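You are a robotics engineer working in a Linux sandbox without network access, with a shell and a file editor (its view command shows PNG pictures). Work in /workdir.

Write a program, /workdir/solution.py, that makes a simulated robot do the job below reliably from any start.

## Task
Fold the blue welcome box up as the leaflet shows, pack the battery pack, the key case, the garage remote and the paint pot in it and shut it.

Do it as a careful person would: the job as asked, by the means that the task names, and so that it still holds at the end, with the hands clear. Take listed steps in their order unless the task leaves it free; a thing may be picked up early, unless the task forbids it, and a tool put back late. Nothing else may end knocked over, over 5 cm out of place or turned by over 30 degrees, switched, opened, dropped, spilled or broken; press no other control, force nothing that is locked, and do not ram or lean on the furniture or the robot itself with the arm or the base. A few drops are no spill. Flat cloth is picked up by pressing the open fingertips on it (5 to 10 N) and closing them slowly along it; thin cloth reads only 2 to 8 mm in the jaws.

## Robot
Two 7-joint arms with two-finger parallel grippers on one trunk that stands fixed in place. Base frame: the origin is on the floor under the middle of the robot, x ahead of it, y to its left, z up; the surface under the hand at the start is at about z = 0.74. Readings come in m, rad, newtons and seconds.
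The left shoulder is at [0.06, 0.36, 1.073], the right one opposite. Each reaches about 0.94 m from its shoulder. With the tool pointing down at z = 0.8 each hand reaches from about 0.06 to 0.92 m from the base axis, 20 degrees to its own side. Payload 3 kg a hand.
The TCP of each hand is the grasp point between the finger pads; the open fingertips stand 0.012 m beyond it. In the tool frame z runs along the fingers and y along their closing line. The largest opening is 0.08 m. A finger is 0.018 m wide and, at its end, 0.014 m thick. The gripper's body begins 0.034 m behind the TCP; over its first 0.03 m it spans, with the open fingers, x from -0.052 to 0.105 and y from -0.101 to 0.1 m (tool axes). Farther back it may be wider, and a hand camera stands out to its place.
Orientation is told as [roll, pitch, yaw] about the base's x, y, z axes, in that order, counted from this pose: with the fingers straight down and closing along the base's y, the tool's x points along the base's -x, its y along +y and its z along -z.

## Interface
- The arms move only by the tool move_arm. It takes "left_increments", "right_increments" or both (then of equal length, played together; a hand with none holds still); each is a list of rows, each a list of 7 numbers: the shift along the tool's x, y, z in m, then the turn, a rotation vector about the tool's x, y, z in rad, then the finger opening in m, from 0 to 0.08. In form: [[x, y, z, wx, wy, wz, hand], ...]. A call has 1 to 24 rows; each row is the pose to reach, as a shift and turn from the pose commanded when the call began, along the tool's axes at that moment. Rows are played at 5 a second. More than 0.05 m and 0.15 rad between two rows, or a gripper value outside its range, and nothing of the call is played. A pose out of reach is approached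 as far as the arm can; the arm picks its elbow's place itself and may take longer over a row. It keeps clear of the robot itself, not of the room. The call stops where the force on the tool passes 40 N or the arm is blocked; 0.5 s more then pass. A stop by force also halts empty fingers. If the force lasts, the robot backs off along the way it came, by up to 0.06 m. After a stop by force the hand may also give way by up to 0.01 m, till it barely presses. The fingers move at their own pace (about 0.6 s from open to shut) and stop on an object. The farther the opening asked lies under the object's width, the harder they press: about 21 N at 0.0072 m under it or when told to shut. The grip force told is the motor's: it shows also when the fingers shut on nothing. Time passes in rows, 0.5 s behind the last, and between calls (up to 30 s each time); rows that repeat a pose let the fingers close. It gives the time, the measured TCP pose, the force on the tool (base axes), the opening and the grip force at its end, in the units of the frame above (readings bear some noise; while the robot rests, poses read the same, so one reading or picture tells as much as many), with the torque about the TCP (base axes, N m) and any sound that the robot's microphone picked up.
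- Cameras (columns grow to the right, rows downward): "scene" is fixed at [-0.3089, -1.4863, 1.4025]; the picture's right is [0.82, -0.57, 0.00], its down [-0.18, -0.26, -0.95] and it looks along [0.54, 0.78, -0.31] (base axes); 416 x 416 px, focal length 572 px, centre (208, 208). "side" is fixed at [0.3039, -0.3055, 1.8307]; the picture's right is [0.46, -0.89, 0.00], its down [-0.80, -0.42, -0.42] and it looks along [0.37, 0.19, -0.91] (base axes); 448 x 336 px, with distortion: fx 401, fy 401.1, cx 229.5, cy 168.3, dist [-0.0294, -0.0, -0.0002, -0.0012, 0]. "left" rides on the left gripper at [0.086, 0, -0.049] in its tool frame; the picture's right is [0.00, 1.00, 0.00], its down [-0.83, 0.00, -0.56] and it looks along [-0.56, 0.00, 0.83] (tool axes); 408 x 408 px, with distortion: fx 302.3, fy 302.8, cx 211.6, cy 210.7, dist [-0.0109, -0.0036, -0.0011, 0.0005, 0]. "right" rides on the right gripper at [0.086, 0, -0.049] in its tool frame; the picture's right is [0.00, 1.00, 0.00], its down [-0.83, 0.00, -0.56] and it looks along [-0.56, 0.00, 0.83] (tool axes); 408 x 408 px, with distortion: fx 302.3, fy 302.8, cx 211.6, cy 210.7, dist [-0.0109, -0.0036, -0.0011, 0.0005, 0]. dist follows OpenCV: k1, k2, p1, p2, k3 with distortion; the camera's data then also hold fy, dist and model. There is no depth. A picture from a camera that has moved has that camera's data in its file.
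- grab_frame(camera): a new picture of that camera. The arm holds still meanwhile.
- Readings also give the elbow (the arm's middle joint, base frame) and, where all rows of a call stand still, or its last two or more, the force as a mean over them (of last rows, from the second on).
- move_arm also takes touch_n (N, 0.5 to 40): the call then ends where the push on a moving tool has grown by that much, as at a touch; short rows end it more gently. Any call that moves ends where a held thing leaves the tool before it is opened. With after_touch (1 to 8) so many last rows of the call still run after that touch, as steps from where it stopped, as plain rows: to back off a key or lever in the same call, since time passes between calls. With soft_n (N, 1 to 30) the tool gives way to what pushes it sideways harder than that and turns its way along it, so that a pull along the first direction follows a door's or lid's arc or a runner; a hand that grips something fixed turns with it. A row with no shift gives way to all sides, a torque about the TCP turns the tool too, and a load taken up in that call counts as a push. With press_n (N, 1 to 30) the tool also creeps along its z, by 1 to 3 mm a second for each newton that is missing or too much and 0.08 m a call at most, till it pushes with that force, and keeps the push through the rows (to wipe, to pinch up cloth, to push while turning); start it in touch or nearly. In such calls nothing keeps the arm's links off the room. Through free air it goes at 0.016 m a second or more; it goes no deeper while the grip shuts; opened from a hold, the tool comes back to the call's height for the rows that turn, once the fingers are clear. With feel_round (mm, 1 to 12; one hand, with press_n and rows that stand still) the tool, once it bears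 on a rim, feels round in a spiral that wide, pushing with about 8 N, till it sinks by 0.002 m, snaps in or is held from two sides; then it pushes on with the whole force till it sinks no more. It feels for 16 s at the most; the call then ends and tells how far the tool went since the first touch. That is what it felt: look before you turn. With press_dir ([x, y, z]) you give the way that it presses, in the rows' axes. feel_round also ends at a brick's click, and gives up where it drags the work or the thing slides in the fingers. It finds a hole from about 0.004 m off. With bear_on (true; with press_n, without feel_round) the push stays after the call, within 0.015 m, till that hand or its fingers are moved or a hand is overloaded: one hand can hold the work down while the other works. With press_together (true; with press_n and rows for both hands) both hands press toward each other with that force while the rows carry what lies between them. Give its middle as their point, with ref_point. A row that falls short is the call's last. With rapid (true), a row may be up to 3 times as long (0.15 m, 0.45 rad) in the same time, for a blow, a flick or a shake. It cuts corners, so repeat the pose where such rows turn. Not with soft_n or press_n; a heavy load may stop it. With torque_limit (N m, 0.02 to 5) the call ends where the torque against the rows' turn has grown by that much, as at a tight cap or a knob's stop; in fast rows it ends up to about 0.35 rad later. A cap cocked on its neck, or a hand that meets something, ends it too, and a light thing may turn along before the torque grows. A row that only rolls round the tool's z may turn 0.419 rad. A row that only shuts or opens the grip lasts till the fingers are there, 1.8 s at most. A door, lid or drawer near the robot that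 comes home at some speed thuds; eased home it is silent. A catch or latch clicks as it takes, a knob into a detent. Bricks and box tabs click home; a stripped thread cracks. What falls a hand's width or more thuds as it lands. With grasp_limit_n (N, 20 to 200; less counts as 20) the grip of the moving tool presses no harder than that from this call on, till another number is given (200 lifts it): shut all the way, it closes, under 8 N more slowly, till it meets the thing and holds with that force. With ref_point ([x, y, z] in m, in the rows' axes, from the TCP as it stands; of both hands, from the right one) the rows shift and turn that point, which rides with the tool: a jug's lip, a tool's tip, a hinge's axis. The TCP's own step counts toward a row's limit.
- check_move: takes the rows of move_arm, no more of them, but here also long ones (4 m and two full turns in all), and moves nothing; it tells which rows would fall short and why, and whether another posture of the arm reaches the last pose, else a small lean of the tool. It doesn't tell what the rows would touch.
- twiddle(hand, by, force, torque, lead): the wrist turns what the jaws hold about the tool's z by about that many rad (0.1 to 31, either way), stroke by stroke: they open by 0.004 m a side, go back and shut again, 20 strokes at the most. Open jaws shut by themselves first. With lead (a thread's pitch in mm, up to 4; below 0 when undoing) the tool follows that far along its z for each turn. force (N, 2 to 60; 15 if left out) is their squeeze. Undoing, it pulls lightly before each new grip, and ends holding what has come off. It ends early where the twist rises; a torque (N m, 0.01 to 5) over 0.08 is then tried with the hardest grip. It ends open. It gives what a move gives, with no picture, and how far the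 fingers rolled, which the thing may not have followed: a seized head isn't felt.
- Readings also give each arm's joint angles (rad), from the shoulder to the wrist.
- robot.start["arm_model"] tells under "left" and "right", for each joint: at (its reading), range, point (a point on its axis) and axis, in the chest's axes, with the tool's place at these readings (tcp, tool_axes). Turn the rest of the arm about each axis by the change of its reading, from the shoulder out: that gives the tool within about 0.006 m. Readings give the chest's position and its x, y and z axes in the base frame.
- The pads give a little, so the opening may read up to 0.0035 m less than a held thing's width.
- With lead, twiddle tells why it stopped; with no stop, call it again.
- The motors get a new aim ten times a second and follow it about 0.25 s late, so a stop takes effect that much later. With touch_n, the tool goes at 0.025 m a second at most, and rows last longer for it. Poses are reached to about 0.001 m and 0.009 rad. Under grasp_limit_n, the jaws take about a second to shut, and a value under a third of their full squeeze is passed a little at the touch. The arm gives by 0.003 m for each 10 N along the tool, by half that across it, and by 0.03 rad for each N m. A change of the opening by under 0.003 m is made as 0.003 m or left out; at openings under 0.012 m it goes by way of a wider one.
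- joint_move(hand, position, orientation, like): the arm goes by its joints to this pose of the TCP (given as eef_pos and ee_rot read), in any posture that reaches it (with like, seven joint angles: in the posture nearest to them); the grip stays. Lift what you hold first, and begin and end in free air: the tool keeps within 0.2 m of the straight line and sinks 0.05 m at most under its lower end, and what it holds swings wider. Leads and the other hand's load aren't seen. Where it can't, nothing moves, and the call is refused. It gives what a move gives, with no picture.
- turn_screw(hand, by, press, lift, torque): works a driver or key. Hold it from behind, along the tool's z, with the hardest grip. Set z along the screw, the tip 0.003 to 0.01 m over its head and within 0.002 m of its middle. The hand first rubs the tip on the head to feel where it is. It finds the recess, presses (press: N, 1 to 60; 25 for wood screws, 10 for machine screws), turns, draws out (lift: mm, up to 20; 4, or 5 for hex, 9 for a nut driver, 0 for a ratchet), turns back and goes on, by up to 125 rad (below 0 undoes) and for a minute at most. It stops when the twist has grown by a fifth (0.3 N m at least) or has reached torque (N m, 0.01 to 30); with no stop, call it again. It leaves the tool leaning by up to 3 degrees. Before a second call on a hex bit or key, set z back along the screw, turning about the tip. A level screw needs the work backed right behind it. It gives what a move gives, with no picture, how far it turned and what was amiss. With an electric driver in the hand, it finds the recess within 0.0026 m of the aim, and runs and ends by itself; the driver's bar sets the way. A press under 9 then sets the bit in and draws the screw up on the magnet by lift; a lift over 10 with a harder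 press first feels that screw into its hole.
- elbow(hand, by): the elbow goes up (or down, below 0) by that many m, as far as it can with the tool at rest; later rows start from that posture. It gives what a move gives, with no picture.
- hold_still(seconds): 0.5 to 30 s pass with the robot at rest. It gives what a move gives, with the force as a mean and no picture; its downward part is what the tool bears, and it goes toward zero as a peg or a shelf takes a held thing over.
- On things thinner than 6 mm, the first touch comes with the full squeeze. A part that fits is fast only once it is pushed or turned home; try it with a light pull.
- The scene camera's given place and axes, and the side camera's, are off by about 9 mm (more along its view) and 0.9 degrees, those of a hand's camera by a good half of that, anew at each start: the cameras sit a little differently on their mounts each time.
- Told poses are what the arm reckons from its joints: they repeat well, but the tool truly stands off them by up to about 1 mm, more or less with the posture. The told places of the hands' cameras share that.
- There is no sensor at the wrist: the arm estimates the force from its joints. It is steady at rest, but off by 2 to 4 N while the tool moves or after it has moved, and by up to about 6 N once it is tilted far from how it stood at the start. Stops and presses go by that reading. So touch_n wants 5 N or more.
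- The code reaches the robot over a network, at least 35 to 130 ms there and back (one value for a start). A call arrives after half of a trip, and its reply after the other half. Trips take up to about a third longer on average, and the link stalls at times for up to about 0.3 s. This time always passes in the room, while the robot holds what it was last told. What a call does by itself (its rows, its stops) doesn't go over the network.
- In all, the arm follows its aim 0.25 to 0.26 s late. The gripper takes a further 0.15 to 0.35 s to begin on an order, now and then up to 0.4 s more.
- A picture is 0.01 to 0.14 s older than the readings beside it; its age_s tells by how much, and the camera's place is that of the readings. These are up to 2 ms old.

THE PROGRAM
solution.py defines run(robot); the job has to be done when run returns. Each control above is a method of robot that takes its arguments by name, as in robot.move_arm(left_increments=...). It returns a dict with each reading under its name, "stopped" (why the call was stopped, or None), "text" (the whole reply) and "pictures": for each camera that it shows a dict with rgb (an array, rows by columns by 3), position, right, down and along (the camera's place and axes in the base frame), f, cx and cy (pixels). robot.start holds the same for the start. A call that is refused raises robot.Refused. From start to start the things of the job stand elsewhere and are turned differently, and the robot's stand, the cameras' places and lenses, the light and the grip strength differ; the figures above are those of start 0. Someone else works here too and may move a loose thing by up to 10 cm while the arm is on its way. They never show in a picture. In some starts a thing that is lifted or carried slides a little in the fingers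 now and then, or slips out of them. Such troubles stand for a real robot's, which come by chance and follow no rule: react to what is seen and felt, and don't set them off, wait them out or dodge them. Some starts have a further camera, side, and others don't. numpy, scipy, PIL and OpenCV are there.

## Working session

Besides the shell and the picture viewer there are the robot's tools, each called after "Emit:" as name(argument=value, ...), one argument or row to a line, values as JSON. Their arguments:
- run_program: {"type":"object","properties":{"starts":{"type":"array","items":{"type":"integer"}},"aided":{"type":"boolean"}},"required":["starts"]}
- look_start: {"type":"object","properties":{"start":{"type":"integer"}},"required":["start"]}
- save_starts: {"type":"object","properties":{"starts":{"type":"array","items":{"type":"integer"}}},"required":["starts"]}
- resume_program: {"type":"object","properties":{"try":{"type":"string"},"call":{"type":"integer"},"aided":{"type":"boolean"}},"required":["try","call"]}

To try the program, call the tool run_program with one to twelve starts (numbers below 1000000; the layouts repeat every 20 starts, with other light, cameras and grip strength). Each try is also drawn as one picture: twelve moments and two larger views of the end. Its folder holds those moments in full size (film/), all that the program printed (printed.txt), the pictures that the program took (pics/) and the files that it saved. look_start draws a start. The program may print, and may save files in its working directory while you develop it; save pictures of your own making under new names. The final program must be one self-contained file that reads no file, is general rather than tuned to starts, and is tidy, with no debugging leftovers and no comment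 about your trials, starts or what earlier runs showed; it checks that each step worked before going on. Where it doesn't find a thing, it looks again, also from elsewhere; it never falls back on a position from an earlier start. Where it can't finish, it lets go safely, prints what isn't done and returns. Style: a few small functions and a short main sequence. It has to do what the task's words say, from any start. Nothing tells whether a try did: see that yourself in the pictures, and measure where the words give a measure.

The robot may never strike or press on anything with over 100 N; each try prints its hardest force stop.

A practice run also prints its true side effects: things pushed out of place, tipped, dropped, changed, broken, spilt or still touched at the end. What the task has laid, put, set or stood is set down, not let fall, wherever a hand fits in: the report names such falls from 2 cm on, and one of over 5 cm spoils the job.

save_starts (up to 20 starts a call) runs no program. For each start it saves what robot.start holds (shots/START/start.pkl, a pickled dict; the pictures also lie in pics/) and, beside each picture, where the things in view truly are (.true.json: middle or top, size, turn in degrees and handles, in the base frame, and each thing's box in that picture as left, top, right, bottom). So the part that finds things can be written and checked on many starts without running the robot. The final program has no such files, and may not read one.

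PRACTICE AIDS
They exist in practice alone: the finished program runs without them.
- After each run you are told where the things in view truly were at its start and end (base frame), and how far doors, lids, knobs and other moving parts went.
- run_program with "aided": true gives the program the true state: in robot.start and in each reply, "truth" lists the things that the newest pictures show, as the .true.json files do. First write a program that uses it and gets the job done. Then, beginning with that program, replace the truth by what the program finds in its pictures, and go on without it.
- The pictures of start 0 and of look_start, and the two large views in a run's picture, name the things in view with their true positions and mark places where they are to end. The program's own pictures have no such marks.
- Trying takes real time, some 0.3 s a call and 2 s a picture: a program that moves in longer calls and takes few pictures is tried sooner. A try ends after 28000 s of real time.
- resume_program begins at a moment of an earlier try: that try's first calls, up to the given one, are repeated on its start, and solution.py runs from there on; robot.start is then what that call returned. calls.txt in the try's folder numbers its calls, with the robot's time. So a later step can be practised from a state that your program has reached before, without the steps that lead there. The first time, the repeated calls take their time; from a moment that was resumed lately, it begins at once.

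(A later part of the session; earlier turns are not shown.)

```bash
cd /workdir && cat src/c_vision.py src/d_job.py
```

```text
# ---------------------------------------------------------------- seeing

CELL = 2.0  # of maps of the table
MAP_ORIGIN = vec(0, -900)
MAP = MAP_ORIGIN + CELL * np.stack(np.meshgrid(np.arange(550), np.arange(900)), axis=-1)
WOOD = -0.35, 0.17, 150  # how cool, red and bright the table usually looks
LEVEL = 11  # at which the outlines of things are mapped
THINGS = {  # length, width, height
    "battery pack": (60, 53, 17),
    "key case": (70, 45, 18),
    "garage remote": (66, 34, 16),
    "paint pot": (42, 42, 20),
}
Thing = namedtuple("Thing", "middle turn")  # turn: the direction of the long side


def at_height(points, z):
    return np.insert(np.asarray(points, float), 2, z, axis=-1)


def grown(mask, size):
    return cv2.dilate(mask.astype(np.uint8), np.ones((size, size))) > 0


def distance_to(mask):
    return np.clip(cv2.distanceTransform((~mask).astype(np.uint8), cv2.DIST_L2, 0) - 0.5, 0, 999)


def lookup(image, pixels):
    return map_coordinates(image, np.moveaxis(pixels, -1, 0)[::-1], order=1, mode="nearest")


def on_map(chart, points):
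    return lookup(np.float32(chart), (points[..., :2] - MAP_ORIGIN) / CELL)


def drawn(shapes, size=MAP.shape[:2], origin=MAP_ORIGIN):
    """A map of the convex hulls of the given sets of points."""
    image = np.zeros(size, np.uint8)
    for points in shapes:
        cv2.fillConvexPoly(image, cv2.convexHull(np.int32((points[:, :2] - origin) / CELL * 16)), 1, shift=4)
    return image > 0


class View:
    """A picture of a hand's camera, with its pixels sorted into card, table and the rest."""

    def __init__(self, picture, mount):
        self.picture, self.mount = picture, mount
        red, green, blue = cv2.split(cv2.GaussianBlur(np.float32(picture["rgb"]), (0, 0), 0.7) + 6)
        cool, redness = np.log(blue / np.sqrt(red * green)), np.log(red / green)
        woody = (cool > -0.6) & (cool < -0.2) & (green > 60)
        tone, tint, light = np.median([cool[woody], redness[woody], green[woody]], axis=1) if woody.any() else WOOD
        shade, self.redness = np.log(green / light), redness - tint
        hue = cool - tone - 0.3 * np.minimum(shade, 0)  # wood looks warmer in shadow
        self.yellow = hue + 2 * np.maximum(self.redness, -0.1) < ramp(shade, (-0.15, -0.5), (0.1, -0.17))
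        self.white, self.dark = (hue > 0.27) & (shade > 0), shade < -0.6
        warm = hue < ramp(green, (225, 0.15), (260, 0.25)) - 0.1 * np.minimum(shade, 0)
        self.wood = warm & ~self.yellow & (self.redness < 0.45)
        self.card = (blue > red) & grown((cool > tone + 0.75) & (redness < -0.3), 5)
        self.table = ~self.card & (self.wood | grown(self.wood, 5) & grown(self.card, 7))
        self.off_edge = distance_to(self.card) - distance_to(~self.card)

    def camera(self):
        axes = np.array([self.picture[key] for key in ("right", "down", "along")]).T
        place = 1000 * np.array(self.picture["position"]) - TABLE * Z + axes @ self.mount[:3]
        return place, axes @ rot(self.mount[3:], 1)

    def project(self, points):
        (place, axes), data = self.camera(), self.picture
        x, y, z = np.moveaxis((points - place) @ axes, -1, 0)
        x, y = np.clip([x, y] / np.maximum(z, 1), -1, 1)
        k1, k2, p1, p2, k3 = data.get("dist", np.zeros(5))
        r2 = x * x + y * y
        scale = 1 + r2 * (k1 + r2 * (k2 + r2 * k3)) + 2 * p1 * y + 2 * p2 * x
        return np.stack([data["cx"] + data["f"] * (x * scale + p2 * r2),
                         data["cy"] + data.get("fy", data["f"]) * (y * scale + p1 * r2)], axis=-1)

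    def mapped(self, image, z=0, grid=MAP):
        """The image as it would look from straight above if all in it lay at height z."""
        return cv2.remap(np.float32(image), np.float32(self.project(at_height(grid, z))), None, cv2.INTER_LINEAR)

    def votes(self):
        return self.mapped(1.0 * self.card - self.table)

    def shadows(self, box, points=CORNERS):
        """The places on the table that the points of each panel hide."""
        eye = self.camera()[0]
        return [(eye + (p - eye) * eye[2] / np.maximum(eye[2] - p[:, 2:], 10))[:, :2] for p in box.folded(points, eye)]

    def edges(self, box):
        return self.project(np.vstack(box.folded(EDGES, self.camera()[0])))

    def outline(self, box):
        """Which edge points should show against the table, and by how many pixels they miss."""
        pixels, flat = self.edges(box), np.vstack(self.shadows(box, EDGES))
        known = np.pad((self.card | self.table)[2:-2, 2:-2], 2)
        shown = lookup(distance_to(~known), pixels) > 2
        for shadow in self.shadows(box):
            shown &= (at_height(flat, 1) @ ConvexHull(shadow, qhull_options="QJ").equations.T).max(axis=1) > -0.1
        beside = grown(~grown(drawn(self.shadows(box)), 3), 7)
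        shown &= on_map(beside, flat) > 0
        return np.flatnonzero(shown), np.abs(lookup(self.off_edge, pixels[shown]))


def search_box(box, views):
    """Finds the box roughly, anywhere on the table."""
    votes = np.pad(np.clip(sum(view.votes() for view in views), -1, 1)[::2, ::2], 100)
    matches = []
    for yaw in range(0, 360, 3):
        shape = drawn(box.moved(vec(0, 0, yaw)).folded(), (402, 402), vec(-400, -400))[::2, ::2]
        template = np.float32(2.0 * shape - grown(shape, 15))
        _, score, _, cell = cv2.minMaxLoc(cv2.matchTemplate(votes, template, cv2.TM_CCORR))
        matches.append((score, *(MAP_ORIGIN + 2 * CELL * np.array(cell)), yaw))
    _, x, y, yaw = max(matches)
    box.place = vec(x, y, (yaw + 90) % 180 - 90)
    box.lid_side *= -1 if 90 <= yaw < 270 else 1


def search_angle(box, views, name, choices):
    """Sets a crease to the choice that suits the pictures best, or else what was expected of it."""
    expected, votes, scores = box.angles[name], [view.votes() for view in views], []
    for box.angles[name] in choices:
        agreement = sum(vote[drawn(view.shadows(box))].sum() for view, vote in zip(views, votes))
        scores.append(agreement - 0.5 * abs(box.angles[name] - expected))
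    box.angles[name] = float(choices[np.argmax(scores)])


def fit_box(box, views, creases=(), mounts=()):
    """Fits the box's place, the named creases and the given camera mounts to the card's outline."""
    prior = np.r_[box.place, [box.angles[name] for name in creases], np.zeros(6 * len(mounts))]
    spread = np.r_[50, 50, 20, [3] * len(creases), [5, 5, 5, 0.4, 0.4, 0.4] * len(mounts)]
    values = np.concatenate([prior[:3 + len(creases)], *mounts])

    def misses(values, chosen):
        box.place = values[:3].copy()
        box.angles.update(zip(creases, values[3:]))
        for mount, new in zip(mounts, values[3 + len(creases):].reshape(-1, 6)):
            mount[:] = new
        off = [lookup(view.off_edge, view.edges(box)[some]) for view, some in zip(views, chosen)]
        return np.concatenate([*off, (values - prior) / spread])

    for gate in (25, 12, 5, 2.5, 2):
        chosen = [some[miss < gate] for some, miss in (view.outline(box) for view in views)]
        values = least_squares(misses, values, loss="soft_l1", f_scale=gate / 3, max_nfev=12, args=[chosen]).x
        misses(values, chosen)
    return [view.outline(box)[1] < 1.5 for view in views]


def blobs(image):
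    """The patches of a thing's size in a map of 1 mm cells, each with the rectangle round it."""
    solid = np.uint8(grown(~grown(~grown(image > 0.5, 5), 11), 7))
    for contour in cv2.findContours(solid, cv2.RETR_LIST, cv2.CHAIN_APPROX_SIMPLE)[0]:
        area, (middle, sides, turn) = -cv2.contourArea(contour, oriented=True), cv2.minAreaRect(contour)
        if max(800, 0.68 * np.prod(sides)) < area < 6000:
            yield cv2.fillPoly(np.zeros_like(solid), [contour], 1) > 0, middle, np.array(sides), turn


def name_of(yellow, white, redness, sides):
    if yellow.mean() > 0.4:
        return "battery pack"
    if white.mean() > 0.1 and np.percentile(redness, 98) > 0.1:
        return "garage remote"
    if max(sides) < 56:
        return "paint pot" if white.mean() > 0.2 else "key case"
    return "garage remote" if white.mean() > ramp(min(sides), (28, 0.45), (32, 0.8)) else "key case"


def stances(eye, colours, middle, sides, turn):
    """Takes an outline for a thing that lies flat or stands on its edge, and tells the misfit of each."""
    def base(height):
        bottom, top = (outline * (eye[2] - z) / (eye[2] - LEVEL) for z in (2, height - 1))
        low, high = np.maximum(bottom, top)[0], np.minimum(bottom, top)[1]
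        return high - low, eye[:2] + axes @ (low + high) / 2

    axes = rot(Z, turn)[:2, :2]
    outline = (middle - eye[:2]) @ axes + np.outer((-0.5, 0.5), sides)
    name = name_of(*colours, base(18)[0])
    length, width, height = THINGS[name]
    for across, up, rarity in ((width, height, 0), (height, width, 5)):
        size, place = base(up)
        yield rarity + np.abs(np.sort(size) - (across, length)).max(), name, Thing(place, turn + 90 * size.argmax())


def sightings(view):
    """Things stand out from table and card as a whole; where they touch something, by their own colour."""
    eye, rest = view.camera()[0], ~view.wood & ~view.card
    grid = eye[:2] + np.stack(np.meshgrid(*2 * [np.arange(-550, 550)]), axis=-1)
    layers = np.dstack([view.redness, rest, ~view.card, view.yellow, rest & view.white, rest & view.dark, rest | True])
    redness, rest, no_card, yellow, white, dark, shown = np.moveaxis(view.mapped(layers, LEVEL, grid), -1, 0)
    for image, doubt in ((rest, 0), (no_card, 0), (yellow, 0), (white, 6), (dark, 6)):
        for blob, cell, sides, turn in blobs(image + 1 - shown):
            middle, colours = grid[0, 0] + cell, (yellow[blob], white[blob], redness[blob])
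            slant = np.linalg.norm(middle - eye[:2]) / eye[2]
            for misfit, name, thing in stances(eye, colours, middle, sides, turn):
                if misfit < 12 and rest[grown(blob, 15) & ~blob].mean() < 0.35:
                    yield doubt + misfit + 10 * slant, name, thing


def find_things(views, ground):
    """The surest sighting of each thing on the mapped ground, by its name."""
    things = {}
    for _, name, thing in sorted((seen for view in views for seen in sightings(view)), key=lambda seen: seen[0]):
        apart = all(np.linalg.norm(thing.middle - other.middle) > 25 for other in things.values())
        if apart and on_map(ground, thing.middle[None]):
            things.setdefault(name, thing)
    return things


def largest(mask):
    labels = cv2.connectedComponents(np.uint8(mask))[1]
    return mask & (labels == np.bincount(labels[mask], minlength=1).argmax())


def map_table(box, views):
    """Two maps: how far a place is inside the table's edge, and how far from the leaflet and the walls."""
    wood, blank = sum(view.mapped(view.table) for view in views) > 0.5, grown(drawn(box.folded()), 9)
    patch = wood & largest(grown(~grown(~wood, 9), 9) | blank)
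    if patch.sum() < 10000:
        raise Failure("the table is not to be seen")
    top = drawn([MAP[patch]])
    leaflet = np.maximum.accumulate(largest(~grown(~top, 15) & ~grown(wood | blank, 5)), axis=1)
    free = np.maximum.accumulate(grown(top, 25)[:, ::-1], axis=1)[:, ::-1] & ~grown(leaflet, 5)
    return [CELL * (distance_to(~mask) - distance_to(mask)) for mask in (top, free)]


# ---------------------------------------------------------------- hands and eyes together

FRONT, BACK = 90, -90  # the hands, by the end of the box they work at: the yaw that turns their camera outward


def pose(place, yaw, gap, lean=0, tilt=0):
    """At yaw 0 the fingers close along y. The wrist leans toward -y, and tilts away from the camera's side."""
    return vec(*place), rot(X, lean) @ rot(Z, yaw) @ rot(Y, tilt) @ DOWN, gap


class Job:
    """The robot and what it has found out. Poses are given in the box's frame."""

    def __init__(self, robot):
        self.robot, self.arms, self.box = robot, Arms(robot), Box()
        self.mounts = {hand: np.zeros(6) for hand in SIDE}  # how the cameras sit off their told places
        self.offsets = {hand: np.zeros(3) for hand in SIDE}  # where each hand feels the card, less where it is seen
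        self.things, self.support, self.room, self.workplace = {}, None, None, None

    def hand(self, end):
        return "right" if end * self.box.lid_side > 0 else "left"

    def in_base(self, end, place, axes, gap):
        box = self.box
        return box.to_base(place) + self.offsets[self.hand(end)], box.axes() @ axes * [1, box.lid_side, 1], gap

    def move(self, paths, step=40, **options):
        paths = {self.hand(end): [self.in_base(end, *p) for p in path] for end, path in paths.items()}
        self.arms.move(paths, step, **options)

    def hover(self, poses):
        self.arms.hover({self.hand(end): self.in_base(end, *p) for end, p in poses.items()})

    def make_way(self, hand):
        """Takes the other hand to its own side."""
        self.arms.lift()
        self.arms.hover({other: pose((450, 310 * SIDE[other], 200), 90 * SIDE[hand], 80) for other in SIDE.keys() - {hand}})

    def reach(self, poses, height=85):
        """Brings the hands to free places, from above."""
        self.arms.lift(height, map(self.hand, poses))
        self.hover({end: (vec(*place[:2], max(place[2], height)), *rest) for end, (place, *rest) in poses.items()})
        self.move({end: [p] for end, p in poses.items()}, 25)

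    def give(self, end):
        return self.arms.give(self.hand(end)) @ self.box.axes()

    def height(self, end):
        return self.arms.measured(self.hand(end))[0][2] - self.offsets[self.hand(end)][2]

    def bear(self, end, touch, force):
        """From the pose touch, pushes down with the force in N. The arm gives outward, so it aims a little inward."""
        hand, lack = self.hand(end), force
        place, axes, gap = self.in_base(end, *touch)
        way = vec(*(SHOULDER * (1, SIDE[hand]) - place[:2]) / 1300, -1)
        for stiffness in (ramp(from_shoulder(place), (340, 5), (450, 3)), 3.5, 3, 3):
            if lack > 2.5:
                place = place + lack / stiffness * way
                self.arms.move({hand: [(place, axes, gap)]}, 3.5)
                lack = force - self.arms.reply[hand + "_force"][2]

    def press(self, end, spot, force, gap=80, yaw=None, lean=0):
        """Holds the flat card down on the table."""
        level, yaw = CARD + HALF_WIDTH * abs(np.radians(lean)), end if yaw is None else yaw
        self.reach({end: pose((*spot, level + 5), yaw, gap, lean)})
        self.bear(end, pose((*spot, level), yaw, gap, lean), force)
        if self.give(end)[2] < force / 10 or self.height(end) > level + 3:
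            raise Failure("the card does not lie flat under the fingers")
        self.offsets[self.hand(end)][2] += self.height(end) - level

    def look(self, hand):
        return View(self.robot.grab_frame(camera=hand)["pictures"][hand], self.mounts[hand])

    def find(self, views):
        return find_things(views, np.minimum(self.support, self.room) > -20)

    def overview(self, x=430):
        """Pictures of the whole table."""
        self.arms.lift()
        views = []
        for shift in (130, -130):
            self.arms.hover({hand: pose((x, 230 * side + shift, 440), 0, 80, tilt=10) for hand, side in SIDE.items()})
            views += [self.look(hand) for hand in SIDE]
        return views

    def close_view(self, ends=(FRONT, BACK), yaw=None):
        stands = {FRONT: (0, -170, 170), BACK: (0, 340, 170)} if yaw is None else {FRONT: (-30, -90, 170), BACK: (-30, 250, 170)}
        self.reach({end: pose(stands[end], end if yaw is None else yaw, 80) for end in ends})
        for end in ends:
            self.arms.settle(self.hand(end), 0.6)
        return [self.look(self.hand(end)) for end in ends]

    def fit(self, views):
        bent = [name for name, angle in self.box.angles.items() if angle != 0 and name not in self.box.locked]
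        hits = np.concatenate(fit_box(self.box, views, bent))
        return hits.sum() > max(40, 0.6 * len(hits))

    def inspect(self, expected=(), ends=(FRONT, BACK)):
        """Looks where the box is now, and how far the creases stand that are expected at new angles."""
        self.box.angles.update(expected)
        views = self.close_view(ends)
        for name in expected:
            search_angle(self.box, views, name, np.arange(0, 111, 5))
        if not self.fit(views):
            raise Failure("the box does not look as it should")
        return views
```

```bash
cd /workdir && cat src/e_place.py
```

```text
# ---------------------------------------------------------------- carrying things

GRIP_HEIGHT, CARRY_HEIGHT = 6, 75
SPOTS = dict(zip(THINGS, [(-31, 43), (35, -36), (40, 43), (-36, -36)]))  # in the box
HAND_OUTLINE = rim([(40, 101), (52, 0), (40, -101), (-40, -101), (-105, -30), (-105, 30), (-40, 101)], 30)


class Grip(namedtuple("Grip", "hand yaw tilt width opening")):
    def at(self, place, gap=0):
        return pose(place, self.yaw, gap, tilt=self.tilt)


def look_around(job, wanted=THINGS):
    """Finds the wanted things, from further stands if need be."""
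    job.things = {}
    for x in (430, 560, 340):
        job.things = {**job.find(job.overview(x)), **job.things}
        if all(name in job.things for name in wanted):
            return
    raise Failure("not found: " + ", ".join(name for name in wanted if name not in job.things))


def footprint(job, name):
    (middle, turn), (length, width, _) = job.things[name], THINGS[name]
    return rim(symmetric((length / 2, -width / 2), (length / 2, width / 2)), 5) @ rot(Z, turn).T + vec(*middle, 0)


def obstacles(job, name):
    """Points of the raised card and of the other things."""
    card = np.vstack(job.box.folded(EDGES))
    return np.vstack([card[card[:, 2] > 8], Z, *[footprint(job, other) for other in job.things if other != name]])


def choose_grip(job, name):
    """A grip that the arm can reach and that keeps off the leaflet, the box and the other things."""
    (middle, turn), (length, width, _) = job.things[name], THINGS[name]
    hand, middle, others = "left" if middle[1] > 0 else "right", vec(*middle, 0), obstacles(job, name)
    grips, thickness = [], ramp(others[:, 2], (10, THICKNESS), (50, 25))
    for offset, tilt in product(range(0, 360, 90 if length > width else 15), (0, 12, 24)):
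        yaw, span = turn + offset, length if offset % 180 else width
        axes = rot(Z, yaw)
        beside, beyond, _ = np.abs((others - middle) @ axes).T
        play = np.maximum(beside - HALF_WIDTH, beyond - span / 2 - thickness).min()
        room = on_map(job.room, HAND_OUTLINE @ axes.T + middle).min() + 12
        stretch = from_shoulder(middle + 219 * axes @ rot(Y, tilt) @ Z) - 310
        merit = min(play, 14) + min(room, 0) + min(stretch, 0) - (span - width) / 8 - tilt / 4
        merit -= ramp(SIDE[hand] * twist(hand, axes @ DOWN), (-160, 40), (-135, 0.6), (-40, 0), (95, 0.8), (135, 5), (160, 40))
        grips.append((merit, Grip(hand, yaw, tilt, span, np.clip(span + 2 * play - 6, span + 6, 80))))
    return max(grips)[1]


def bare_share(job, name, hand):
    """How much of the place where the thing was last seen now looks like table or card."""
    view, middle = job.look(hand), vec(*job.things[name].middle, 0)
    points = middle + 0.85 * (footprint(job, name) - middle) + 9 * Z
    return lookup(np.float32(view.table | view.card), view.project(points)).mean()


def approach(job, name):
    """Brings the open fingers just above a thing, and follows it if it is moved meanwhile."""
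    arms = job.arms
    for sheen in (0.25, 0.7, 0.85, 0.85, 0.9):  # a thing's top can shine like the table
        expected, grip = job.things[name], choose_grip(job, name)
        job.make_way(grip.hand)
        arms.hover({grip.hand: grip.at((*expected.middle, 170), 80)})
        arms.settle(grip.hand, 0)
        job.things.update(job.find([job.look(grip.hand)]))
        thing, new = job.things[name], choose_grip(job, name)
        if np.linalg.norm(thing.middle - expected.middle) < 20 and new.hand == grip.hand:
            arms.hover({new.hand: new.at((*thing.middle, CARRY_HEIGHT), new.opening)})
            arms.move({new.hand: [new.at((*thing.middle, 32), new.opening)]}, 25)
            if bare_share(job, name, new.hand) < sheen:
                return new
            if thing is expected:
                break
    raise Failure(f"the {name} is no longer where it was")


def lower(job, grip, place, gap):
    """Goes down to the place, or until something is touched."""
    with suppress(Failure):
        job.arms.move({grip.hand: [grip.at(place + job.offsets[grip.hand] * Z, gap)]}, 3, touch_n=10)


def check_hold(job, name, grip):
    if abs(job.arms.gap(grip.hand) - grip.width) > 6:
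        raise Failure(f"the {name} is not between the fingers")


def pick_up(job, name):
    arms, grip = job.arms, approach(job, name)
    middle = job.things[name].middle
    on_card = on_map(drawn(job.box.folded()), middle[None])[0]
    lower(job, grip, (*middle, GRIP_HEIGHT + CARD * on_card), grip.opening)
    arms.grip(grip.hand, 0)
    grip = grip._replace(width=min(THINGS[name], key=lambda size: abs(size - 1 - arms.gap(grip.hand))))
    check_hold(job, name, grip)
    arms.move({grip.hand: [grip.at((*middle, CARRY_HEIGHT))]}, 25)
    return grip


def lay_flat(job, name, grip, spot):
    """Takes a thing that stands on its edge by the top and leans it over. Tells where it then lies."""
    _, height, width = THINGS[name]
    edge = spot + width / 2 * X

    def leant(angle, gap, back=0):
        place, axes, _ = grip.at((-width / 2, 0, height - 11 + back))
        return edge + rot(Y, angle) @ place, rot(Y, angle) @ axes, gap

    for path in ([leant(0, width + 7)], [leant(0, 0)], [leant(0, 0, 2), leant(31, 0, 2)],
                 [leant(31, width + 10, 2)], [leant(31, width + 10, 25), leant(0, width + 10, 40)]):
        job.arms.move({grip.hand: path}, 6)
    return edge + height / 2 * X


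def set_down(job, name, grip, spot, turn):
    """Carries the held thing to the spot, with its gripped width at the angle turn, and lets it go there."""
    arms, hand, grip = job.arms, grip.hand, grip._replace(yaw=turn - 90 * SIDE[grip.hand])
    arms.hover({hand: grip.at((*spot[:2], CARRY_HEIGHT))})
    check_hold(job, name, grip)
    lower(job, grip, spot + GRIP_HEIGHT * Z, 0)
    check_hold(job, name, grip)
    if arms.measured(hand)[0][2] > spot[2] + GRIP_HEIGHT + 10:
        raise Failure(f"the {name} has not come down in its place")
    arms.grip(hand, grip.width + 7)
    if grip.width < THINGS[name][1]:
        spot = lay_flat(job, name, grip, spot)
    arms.move({hand: [grip.at((*spot[:2], 85), grip.width + 7)]})
    job.things[name] = Thing(spot[:2], turn + 90 * (grip.width <= THINGS[name][1]))
    if bare_share(job, name, hand) > 0.8:
        raise Failure(f"the {name} is not to be seen where it was set down")


def park(job, name, grip, zone):
    """Sets the held thing down on the nearest free place outside the zone."""
    middle, space = job.things[name].middle, 140 if grip.width < THINGS[name][1] else 75
    others = drawn([footprint(job, other) for other in job.things if other != name])
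    margins = [job.support - 60, job.room - 35 - space, CELL * distance_to(others) - space,
               CELL * distance_to(zone) + 15 - space, 150 - np.abs(from_shoulder(MAP) - 530), MAP[..., 1] * SIDE[grip.hand]]
    cost = np.linalg.norm(MAP - middle, axis=-1) + (np.minimum(margins, 0) ** 2).sum(axis=0)
    set_down(job, name, grip, vec(*MAP.reshape(-1, 2)[cost.argmin()], 0), 0)


def pack(job, name):
    """Only an upright grip across a thing's width fits into the box. In any other, the thing is set down anew."""
    if name not in job.things:
        look_around(job, [name])
    job.inspect()
    for _ in range(3):
        grip = pick_up(job, name)
        if grip.tilt == 0 and grip.width == THINGS[name][1]:
            return set_down(job, name, grip, job.box.to_base(vec(*SPOTS[name], CARD)), job.box.place[2])
        park(job, name, grip, drawn([job.box.to_base(WORK_AREA)]))
    raise Failure(f"the {name} cannot be gripped squarely")


# ---------------------------------------------------------------- getting ready

WORK_AREA = at_height(symmetric((45, -275), (165, -180), (165, 330), (75, 400)), 0)
TRAY_AREA = at_height(symmetric((30, -135), (110, -110), (165, 330)), 0)


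def survey(job):
    """Finds the blank, the table and the things; the blank's outline also tells how the cameras sit."""
    views, mounts = job.overview(), list(job.mounts.values())
    search_box(job.box, views)
    if np.concatenate(fit_box(job.box, views, mounts=mounts)).sum() < 300:
        raise Failure("the blank is not to be seen")
    close = job.close_view(yaw=0) + job.close_view()
    if any(hits.sum() < 0.6 * len(hits) for hits in fit_box(job.box, views + close, mounts=mounts)):
        raise Failure("the pictures of the blank do not agree")
    job.support, job.room = map_table(job.box, views)
    job.things = job.find(views)


def aside(box):
    """The box slid lengthwise until its lid lies before the robot, where both arms can work on it side by side."""
    return box.moved(vec(*box.to_base((-200 - box.place[1] * box.lid_side) * Y)[:2], box.place[2]))


def discomfort(job, box):
    """How much a place for the blank lacks in reach, in support, and in room for the hands and the elbows."""
    def at(*points, box=box):
        return box.to_base(at_height(points, 0))

    hands = np.vstack([at((210, -200), (215, -100), (215, 0), (215, 100), (210, 200), (150, 340)),
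                       at((150, -100), (150, 100), (232, 265), (232, 335), box=aside(box))])
    elbows = on_map(job.room, at((-100, 600), (-100, -640)))
    edges = on_map(job.support, at((-140, -160), (-140, 320)))
    stretch = from_shoulder(np.vstack([at((-116, -165), (-101, 245), (0, 385)), at((0, -93), box=aside(box))])) - 340
    lack = np.minimum(np.r_[on_map(job.room, hands).min(), elbows / 3, edges / 4, stretch / 4], 0)
    return lack @ lack + np.abs(box.place - (520, -50 * box.lid_side, 0)) @ (0.4, 0.2, 2)


def work_areas(box):
    return [box.to_base(WORK_AREA), aside(box).to_base(TRAY_AREA)]


def choose_workplace(job):
    def cost(box):
        zone = grown(drawn(work_areas(box)), 9)
        return discomfort(job, box) + 20 * sum(on_map(zone, footprint(job, name)).any() for name in job.things)

    places = product(range(390, 600, 10), range(-140, 141, 20), range(-12, 13, 3))
    boxes = sorted((job.box.moved(vec(*place)) for place in places), key=partial(discomfort, job))
    return min(boxes[:150], key=cost).place


def make_room(job):
    """Chooses where to fold, and moves the things that lie there or on the way."""
    if len(job.things) < len(THINGS):
        look_around(job)
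    job.workplace = choose_workplace(job)
    box, there = job.box, job.box.moved(job.workplace)
    swept = [panel for place in np.linspace(box.place, there.place, 12) for panel in box.moved(place).folded()]
    finger = vec(-124, 165 * PANELS[handle(job)][2][1], 0) + rim(symmetric((30, -20), (30, 20)), np.inf)
    zone = drawn([*swept, box.to_base(finger), *work_areas(there)])
    for name in THINGS:
        if CELL * on_map(distance_to(zone), footprint(job, name)).min() < 8:
            park(job, name, pick_up(job, name), zone)
    job.inspect()


def handle(job):
    """The ear by which the blank is slid: away from the leaflet, well on the table and within reach."""
    ears = job.box.to_base(vec((-116, -150, 0), (-132, 145, 0)))
    margins = np.min([on_map(job.support, ears), from_shoulder(ears) - 305, (40, 39)], axis=0)
    return ("near front ear", "near back ear")[margins.argmax()]


def slide(job, end, grip, goal):
    """Pinches upright card and slides the box to the goal by it."""
    box, path = job.box, []
    job.make_way(job.hand(end))
    job.reach({end: pose(grip, 0, 46)})
    job.move({end: [pose(grip, 0, 0)]})
    for box.place in np.linspace(box.place, goal, 12):
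        path.append(job.in_base(end, *pose(grip, 0, 0)))
    job.arms.move({job.hand(end): path}, 12)
    job.move({end: [pose(grip, 0, 40)]})
    job.inspect()
    if (np.abs(box.place - goal) > (8, 12, 2.5)).any():
        raise Failure("the box did not follow the hand")


def slide_blank(job, ear):
    slide(job, FRONT if "front" in ear else BACK, (-116, PANELS[ear][1][1], 25), job.workplace)
```

```bash
cd /workdir && cat src/f_fold.py src/g_shut.py src/h_main.py
```

```text
# ---------------------------------------------------------------- folding

RESTS = {  # where creases are to come to rest when they are let go
    "near side": (35, 60), "back wall": (2, 20), "flap": (45, 72),
    **dict.fromkeys(EARS, (78, 104)), **dict.fromkeys(WINGS, (81, 105)),
}


def swung(way, angle):
    """The level direction way, turned upward by the angle."""
    return np.cos(np.radians(angle)) * way + np.sin(np.radians(angle)) * Z


def feel_edge(job, end, way, touch):
    """Moves the poses touch(push) against an edge that faces way, and learns where that edge really is."""
    job.move({end: [touch(-6)]}, 2)
    job.move({end: [touch(-4)]})
    free = job.give(end) @ way
    for push in (1.5, 3, 4.5, 6, 7.5):
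        job.move({end: [touch(push)]}, 2)
        felt = job.give(end) @ way - free
        if felt > 1.5:
            job.offsets[job.hand(end)] += (felt - push) * job.box.axes() @ way
            return
    raise Failure("the card's edge is not to be felt")


def fold_over(job, end, name, length, push, top, gap=0, lean=0):
    """The side of the fingers takes a panel's edge along upward, then pushes the panel over to the angle top."""
    (_, crease, way, _), start = PANELS[name], max(job.box.angles[name] - 1, 0)
    low = min(6, 0.8 * length * swung(way, start)[2] - 0.9 + lean / 6)

    def touch(angle, push, shift=0):
        edge = vec(*crease, CARD / 2) + length * swung(way, angle) + CARD / 2 * swung(way, angle - 90)
        overlap = ramp(angle, (start, low), (start + 70, max(low + 1.5, 4.5))) * swung(way, max(angle, 90))
        sag = 0.2 * max(push, 0) * way[0] * Z
        return pose(edge - overlap - sag + ((HALF_WIDTH if way[1] else THICKNESS) - push) * way + shift, end, gap, lean)

    job.reach({end: touch(start, -6, 8 * Z)})
    if start < 4:
        feel_edge(job, end, way, partial(touch, start))
    else:
        job.move({end: [touch(start, -6), touch(start, 0), touch(start, push)]}, 4)
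    angles = np.r_[start + vec(0, 1.5, 4, 7, 11, 15), start + 20:top - 10:6, top - vec(9, 6, 4, 2, 1, 0, 0, 0)]
    job.move({end: [touch(a, ramp(a, (10, push), (50, 1.3 * push), (90, 3), (150, 0))) for a in angles]})
    job.move({end: [touch(a, -3, 6 * Z) for a in range(top - 10, 90, -12)] + [touch(90, -3, 20 * Z - end / 3 * Y)]})


def stands(job, name):
    low, high = RESTS[name]
    return low <= job.box.angles[name] <= high


def check_angle(job, name):
    job.inspect({name: np.mean(RESTS[name])})
    if not stands(job, name):
        raise Failure(f"the {name} stands at {job.box.angles[name]:.0f} degrees")


def fold_ear(job, name):
    """Card springs back by half, so an ear that is to stand is folded right over."""
    sign = SIGN[name.split()[0]]
    end, length = (FRONT, 60) if "front" in name else (BACK, 55)
    if not stands(job, name):
        job.press(-end, (33 * sign, 137 * np.sign(end)), 20, lean=-8 * np.sign(end))
        if job.box.angles[name] < 3:
            job.press(end, (116 * sign, -130 * np.sign(end)), 10, gap=0)
        fold_over(job, end, name, length, 2.8, 169)
        check_angle(job, name)


def on_ear(end, sign, out, up, angle):
    """The outer finger touches an ear, out from the side's crease and up from its own; the side is at the angle."""
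    point = vec(91.5 * sign, -93.2 * np.sign(end), CARD / 2) + out * swung(sign * X, angle) + up * swung(sign * X, angle + 90)
    return pose(point - 40 * sign * X, end, 80, 6 if end == FRONT else 0)


def push_side(job, where):
    """Pushes a side upright by its front ear. The finger slides up the ear's edge, so that friction helps."""
    sign, start = SIGN[where], job.box.angles[where + " side"]
    job.press(BACK, (-16 * sign, 14), 29, lean=-12)
    job.reach({FRONT: on_ear(FRONT, sign, 54, 27, start)})
    angles = np.r_[start, start + 3, np.arange(start + 7, 90, 6), 90]
    job.move({FRONT: [on_ear(FRONT, sign, 44.5, ramp(a, (start, 27), (90, 35)), a) for a in angles]}, 8)
    job.move({FRONT: [on_ear(FRONT, sign, 40, 35, 90)] * 2})


def join_sides(job):
    """The back hand tips the half-raised near side upright from above, and ends on both back ears."""
    start = job.box.angles["near side"]
    job.reach({BACK: on_ear(BACK, -1, 44.5, 50.5, start + 4)})
    first = [on_ear(BACK, -1, 38.5, 46, angle) for angle in np.linspace(start + 2, 62, 4)]
    then = [pose(on_ear(BACK, -1, 44, up, angle)[0] + THICKNESS * X, BACK, 80) for up, angle in np.linspace((34, 67), (37.5, 90), 6)]
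    job.move({BACK: first + then + [pose((0, 93, 38), BACK, 80)]}, 8)


def raise_sides(job):
    """Ends with the back hand on the box's bottom, where its palm keeps the back ears and so the sides in."""
    if job.box.angles["near side"] < 35:
        push_side(job, "near")
        job.move({FRONT: [on_ear(FRONT, -1, 47, 32, angle) for angle in range(90, 39, -10)]})
        check_angle(job, "near side")
    push_side(job, "far")
    job.inspect({"far side": 90}, [BACK])
    join_sides(job)
    job.reach({FRONT: pose((0, -93, 55), FRONT, 80)}, 70)
    job.move({FRONT: [pose((0, -93, 41), FRONT, 80)]}, 5)
    job.move({FRONT: [pose((0, -93, 41), FRONT, 72)] * 2})
    if not 44 < job.height(FRONT) < 51:
        raise Failure("the sides are not upright")
    job.press(BACK, (0, 86), 24, gap=14)
    job.inspect({"near side": 87, "far side": 87}, [FRONT])


def front_edge(wall, top, inner, length=47.9, under=0.0):
    """A point of the inner wall when the three creases of the front are at these angles."""
    return (vec(0, -96.5, CARD / 2) + 48 * swung(-Y, wall) + 6.9 * swung(-Y, wall + top)
            + length * swung(-Y, wall + top + inner) + under * swung(-Y, wall + top + inner - 90))


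def curl_front(job):
    """Takes the front up by its edge once, so that a finger will fit under it."""
    def curl(angle, push):
        return pose(front_edge(angle, 0.7 * angle, 0.6 * angle) + (0, push - 10.1, -0.7), 0, 0)

    job.reach({FRONT: pose(curl(0, -6)[0] + 8 * Z, 0, 0)})
    feel_edge(job, FRONT, -Y, partial(curl, 0))
    job.move({FRONT: [curl(a, ramp(a, (10, 4.3), (27, 7), (36, 5))) for a in (0, 0.5, 1.2, 2.5, 4, 6, 8, 10, *range(12, 37, 3))]})
    job.move({FRONT: [curl(angle, (angle - 36) / 3) for angle in range(32, 11, -4)] + [curl(12, -15)]})
    job.box.angles["wall top"] = 8
    job.inspect({"front wall": 10}, [FRONT])


def roll_front(job):
    """Rolls the front up and over the ears, and ends astride it."""
    def roll(wall, back):
        top, inner = ramp(wall, (0, 0), (36, 25), (90, 48)), ramp(wall, (0, 0), (36, 22), (90, 42))
        point = front_edge(wall, top, inner, under=1.5) - 15 * swung(-Y, max(90, wall + top + inner))
        return pose(point - (29 + back) * Y, 0, 32)

    job.reach({FRONT: roll(10, 12)})
    job.move({FRONT: [roll(angle, 0) for angle in np.linspace(10, 66, 17)]})
    for back in (2, 4, 0):
        job.move({FRONT: [roll(angle, back) for angle in np.linspace(70, 90, 7)]})
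        with suppress(Failure):
            return job.move({FRONT: [pose((0, y, z), 0, 32) for y, z in ((-89 - back, 40), (-93, 24))]}, 3, touch_n=20)
    raise Failure("the inner wall does not go down")


def pinch_front(job):
    """Pinches the inner wall upright, so that its tabs stand over their slots."""
    for _ in range(6):
        job.move({FRONT: [pose((0, -93, 24), 0, 14)] * 2 + [pose((0, -93, 28), 0, 0)] * 8})
        if 7.5 < job.arms.gap(job.hand(FRONT)) < 10.5:
            return
        job.move({FRONT: [pose((0, -93, 27), 0, 30)] * 3 + [pose((0, -93, 24), 0, 30)]})
    raise Failure("the inner wall does not come upright")


def latch_front(job):
    """Eases the pinch so that it can slide, and pushes the tabs in with the palm."""
    for force in (29, 31, 31):
        if job.arms.clicks < 2:
            pinch_front(job)
            y = job.give(FRONT)[1] - 93.5
            job.move({FRONT: [pose((0, y, 28), 0, 7)] * 2})
            with suppress(Failure):
                job.bear(FRONT, pose((0, y, 6), 0, 7), force)
            job.move({FRONT: [pose((0, -93, job.height(FRONT) - 1), 0, 30)] * 3 + [pose((0, -93, 24), 0, 30)]}, 5)


def seat_front(job, force=32):
    """Presses on the front wall's top, which drives its tabs fully into their slots."""
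    job.reach({FRONT: pose((0, -87, 56), FRONT, 80)})
    job.bear(FRONT, pose((0, -87, 50.5), FRONT, 80), force)
    if not 48 < job.height(FRONT) < 52.5:
        raise Failure("the front wall has not gone home")
    job.arms.lift(85, [job.hand(FRONT)])


def fold_walls(job):
    if job.arms.clicks < 2:
        raise_sides(job)
        for _ in range(3):
            if job.box.angles["front wall"] < 6:
                curl_front(job)
        roll_front(job)
        latch_front(job)
    seat_front(job, 27)
    job.box.angles.update({"wall top": 86, "inner wall": 94})
    job.inspect(dict.fromkeys(WALLS, 89))
    if min(job.box.angles[name] for name in WALLS) < 78:
        raise Failure("the walls do not stay up")
    job.box.angles.update(dict.fromkeys([*WALLS, *EARS], 89))
    job.box.locked = (*WALLS, *EARS, "wall top", "inner wall")


def fold_flap(job):
    """The flap is left short of square: its spring against the front wall is what keeps the lid shut."""
    if not stands(job, "flap"):
        job.press(FRONT, (0, 185), 23, gap=60)
        if job.box.angles["flap"] < 5:
            job.press(BACK, (0, 350), 10)
        fold_over(job, BACK, "flap", 39.5, 4.8, 113, gap=80)
        check_angle(job, "flap")


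def crack_wings(job):
    """A wing is too stiff to be lifted flat. One hand pins it down while the other tips the box toward it."""
    def tipped(angle, gap=0):
        turn, pivot = rot(Y, sign * angle), vec(90 * sign, 0, CARD / 2)
        place = pivot + turn @ (vec(0, -93, height) - pivot) + ramp(angle, (0, 0), (20, 3)) * Z
        return place, turn @ rot(Y, tilt) @ DOWN, gap

    for sign, height, tilt in ((1, 6, 0), (-1, 18, 18)):
        job.reach({FRONT: tipped(0, 40)})
        job.move({FRONT: [tipped(0)]})
        job.press(BACK, (101 * sign, 245), 23, yaw=-90 - 90 * sign)
        job.move({FRONT: [tipped(angle) for angle in np.linspace(3, 39, 12)]})
        job.move({FRONT: [tipped(angle) for angle in np.linspace(35, 0, 8)]})
        job.move({FRONT: [tipped(0, 40)]})
        job.arms.lift(85)
    job.box.angles.update(dict.fromkeys(WINGS, 8))
    job.inspect()


def shift_box(job, away):
    there = job.box.moved(job.workplace)
    slide(job, FRONT, (0, -93, 25), (aside(there) if away else there).place)


def fold_wing(job, name):
    sign = SIGN[name.split()[0]]
    if not stands(job, name):
        job.press(FRONT, (-12 * sign, 188), 26)
        fold_over(job, BACK, name, 38.5, 7, 176, lean=-11 - 2 * sign)
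        check_angle(job, name)


# ---------------------------------------------------------------- shutting


def lid_corner(angle):
    """The crease between lid and flap, with the lid swung up from the table by the angle; 180 is shut."""
    return vec(0, 96.5, CARD / 2) + 48.1 * swung(Y, np.clip(angle - 10, angle / 2, 90)) + 182.9 * swung(Y, angle)


def against(point, lean):
    """The front hand with the side of its fingertips on a point."""
    return pose(point - HALF_WIDTH * swung(Y, lean), FRONT, 80, lean)


def crease_back(job):
    """Lifts the lid by its flap once, so that the back wall will rise ahead of the lid."""
    def by_flap(angle, gap=0):
        lean = ramp(angle, (10, 0), (50, 35))
        return pose(lid_corner(angle) + 16.5 * swung(Y, 90 + lean), 0, gap, lean)

    job.reach({BACK: pose((0, 329, 18), 0, 50), FRONT: pose((0, -93, 25), 0, 30)})
    job.move({BACK: [by_flap(0)], FRONT: [pose((0, -93, 25), 0, 0)]})
    job.move({BACK: [by_flap(angle) for angle in np.linspace(0, 75, 11)]})
    job.move({BACK: [by_flap(angle) for angle in np.linspace(68, 17, 8)] + [by_flap(17, 40)]})
    job.move({FRONT: [pose((0, -93, 25), 0, 30)]})
    job.box.angles["lid"] = 1
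    check_angle(job, "back wall")


def swing_lid(job):
    """The back hand pushes the lid up and over, while the front hand keeps the box from sliding."""
    def behind(angle, inward=None, off=0):
        lean, gap = ramp(angle, (50, -33), (90, -25)), ramp(angle, (60, 14), (120, 70))
        if inward is None:
            inward = ramp(angle, (30, 4.5), (50, 9), (85, 20), (105, 33), (132, 35), (156, 100))
        point = lid_corner(angle) + CARD / 2 * swung(Y, max(angle - 90, lean)) - inward * swung(Y, max(angle, 90 + lean))
        return pose(point + (gap / 2 + THICKNESS + off) * swung(Y, lean), 0, gap, lean)

    stop, angles = vec(0, -98.5, 42), range(10, 131, 5)
    job.reach({FRONT: pose((0, -113, 42), FRONT, 80), BACK: pose((0, 400, 110), 0, 14)})
    job.hover({FRONT: against(stop, 15), BACK: behind(9, -75, 12)})
    job.move({BACK: [behind(9, 0, 8)]}, 15)
    job.move({BACK: [behind(a) for a in angles], FRONT: [against(stop, ramp(a, (40, 15), (90, 40))) for a in angles]})
    job.move({FRONT: [pose((0, -200, 100), FRONT, 80, 30)]})
    job.move({BACK: [behind(angle) for angle in range(132, 157, 3)]})


def clamp(angle, y=98.5, gap=70):
    """The back hand with one fingertip behind the back wall and the other on the lid."""
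    along, behind = swung(Y, angle), vec(0, y, 41)
    way = behind - lid_corner(angle)
    across = (way @ along + np.sqrt(gap ** 2 - way @ way + (way @ along) ** 2)) * along - way
    return pose(behind + across / 2, 0, gap, np.degrees(np.arctan2(-across[2], -across[1])))


def tuck_flap(job):
    """The front hand bends the flap in behind the front wall while the lid comes down, then presses the lid home."""
    def on_flap(lid, flap, out):
        return against(lid_corner(lid) + out * swung(Y, lid + flap) + CARD / 2 * swung(Y, lid + flap - 90), 20)

    angles = np.linspace(163.5, 171, 6)
    job.move({BACK: [clamp(162, 106), clamp(162)]}, 5)
    job.move({FRONT: [on_flap(162, 0, 40), on_flap(162, 45, 33)]})
    job.move({FRONT: [on_flap(162, flap, 33) for flap in range(50, 111, 5)]})
    job.move({BACK: [clamp(a) for a in angles], FRONT: [on_flap(a, 272 - a, ramp(a, (164, 32), (171, 19))) for a in angles]})
    job.move({BACK: [clamp(174)]})
    job.move({FRONT: [pose((0, y, z), FRONT, 80, 20) for y, z in ((-113, 62), (-110, 100), (-76, 100))]}, 20)
    job.move({FRONT: [pose((0, -76, 59), FRONT, 80, 20)]}, 6)
    if job.give(FRONT)[2] > 3:
        raise Failure("the lid does not go in")
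    job.move({FRONT: [pose((0, -76, 52), FRONT, 80, 20)] * 3}, 3)
    job.move({BACK: [clamp(165, 96), clamp(165, 96), clamp(160, 110)]}, 6)


def shut_lid(job):
    swing_lid(job)
    tuck_flap(job)
    job.arms.lift(130)
    job.box.angles.update({"back wall": 88, "flap": 88, "near wing": 90, "far wing": 90})
    job.inspect({"lid": 92})
    if job.box.angles["back wall"] + job.box.angles["lid"] < 176:
        raise Failure("the lid has come up again")


# ---------------------------------------------------------------- the job


def let_go(job):
    """Sets down what is carried, opens what is pinched and lifts the hands clear."""
    arms = job.arms
    for hand in SIDE:
        (place, axes, gap), width = arms.aim[hand], arms.gap(hand)
        if gap == 0 and width > 25:
            with suppress(Failure):
                arms.move({hand: [(vec(*place[:2], GRIP_HEIGHT), axes, 0)]}, 5, touch_n=10)
        if width > gap + 1.2:
            with suppress(Failure):
                arms.move({hand: [(*arms.measured(hand), np.clip(width + 12, 46, 80))] * 3})
    for hands in (SIDE, ["left"], ["right"], ["left"]):
        with suppress(Failure):
            arms.lift(130, hands)


def take_stock(job):
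    """Finds the box, the angles of its creases and the things anew."""
    box, views, place = job.box, job.overview(), job.box.place
    job.things = job.find(views)
    if not job.fit(views):
        box.place = place
        search_box(box, views)
        job.fit(views)
    job.inspect({name: box.angles[name] for name in (*WALLS, "lid", "flap", *EARS, *WINGS) if name not in box.locked})


def attempt(job, title, step):
    """Tries a step up to four times and tells whether it worked."""
    for earlier in range(4):
        try:
            if earlier:
                take_stock(job)
            step(job)
            return True
        except (Failure, job.robot.Refused) as failure:
            print(f"Could not {title}: {failure}.")
            let_go(job)
    return False


def steps(job):
    seat = "press the tabs home", seat_front  # each pinch of the front wall draws them out a little
    yield "find the blank", survey
    yield "make room", make_room
    first = handle(job)
    yield f"fold the {first}", partial(fold_ear, name=first)
    yield "slide the blank", partial(slide_blank, ear=first)
    for name in EARS:
        if name != first:
            yield f"fold the {name}", partial(fold_ear, name=name)
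    yield "fold the walls", fold_walls
    yield "crease the wings", crack_wings
    yield seat
    yield "slide the box aside", partial(shift_box, away=True)
    yield "fold the flap", fold_flap
    for name in WINGS:
        yield f"fold the {name}", partial(fold_wing, name=name)
    yield "slide the box back", partial(shift_box, away=False)
    yield seat
    for name in THINGS:
        yield f"pack the {name}", partial(pack, name=name)
    yield "crease the back wall", crease_back
    yield seat
    yield "shut the lid", shut_lid


def run(robot):
    job = Job(robot)
    ahead = steps(job)
    for title, step in ahead:
        if not attempt(job, title, step):
            print("Not done:", ", ".join([title, *dict(ahead)]))
            return
    print("The box is folded, packed and shut.")
```

```bash
cd /workdir && cat dev/s.sh dev/l.sh; for s in 35 36 37; do echo "== $s"; cat runs/062_start$s/printed.txt | tail -8; done; ls runs/062_start35 | head -20
```

```text
#!/bin/bash
# s.sh RUN : failures + compact step list
for d in /workdir/runs/$1_start*; do echo "--- $(basename $d) $(grep FIT $d/log.txt | sed -n '1p;$p' | awk '{printf "%s ", $4}')"
grep "^==\|^!!" $d/log.txt | awk '/^!!/&&++n<=6{print "  [" t "]", substr($0,4,110)} /^==/{t=$0; sub(/ off .*/,"",t); sub(/^== /,"",t); sub(/ t[0-9]+/,"",t); sub(/ \|.*/,"",t); split($0,a,"before: "); split(a[2],b," "); split(b[2],g,"#"); split(b[4],w,"#"); split(b[6],j,","); if(g[2]>0){ if(mg==""||g[1]+0<mg){mg=g[1]+0;mgi=g[2]}; if(w[1]+0>mw){mw=w[1]+0;mwi=w[2]}; if(jl==""||j[1]+0<jl)jl=j[1]+0; if(jr==""||j[2]+0<jr)jr=j[2]+0}} END{print "  " t, "gap",mg "#" mgi,"wall",mw "#" mwi,"j6",jl,jr}'
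grep -c leant $d/log.txt | grep -v "^0" | sed 's/^/  LEANT x/'; tail -1 $d/printed.txt | cut -c1-50 | sed 's/^/  /'; done
#!/bin/bash
# l.sh RUN START FROM TO
grep -v "^!!" /workdir/runs/$1_start$2/log.txt | awk -v a=$3 -v b=$4 '{n=$1; if(n=="FIT"||n=="=="||n=="SEE")n=$2; sub(/#/,"",n); if(n+0>=a&&n+0<=b)print}' | sed 's/ hand out of reach, approached as far as the arm can://g; s/(the readings.*//; s/; the commanded.*//; s/the force on the tool passed its limit//; s/ [lr][fb]e=\(8[6-9]\|9[0-3]\)\(([0-9]*)\)\?//g' | cut -c1-170
== 35
Could not make room: the garage remote is not between the fingers.
The box is folded, packed and shut.
== 36
Could not pack the battery pack: the battery pack is not between the fingers.
The box is folded, packed and shut.
== 37
Could not pack the garage remote: the garage remote is not between the fingers.
The box is folded, packed and shut.
calls.txt
film
film.png
fit075.jpg
fit080.jpg
fit085.jpg
fit108.jpg
fit120.jpg
fit143.jpg
fit165.jpg
fit190.jpg
fit205.jpg
fit218.jpg
fit235.jpg
fit246.jpg
fit259.jpg
fit290.jpg
fit320.jpg
fit341.jpg
fit365.jpg
```

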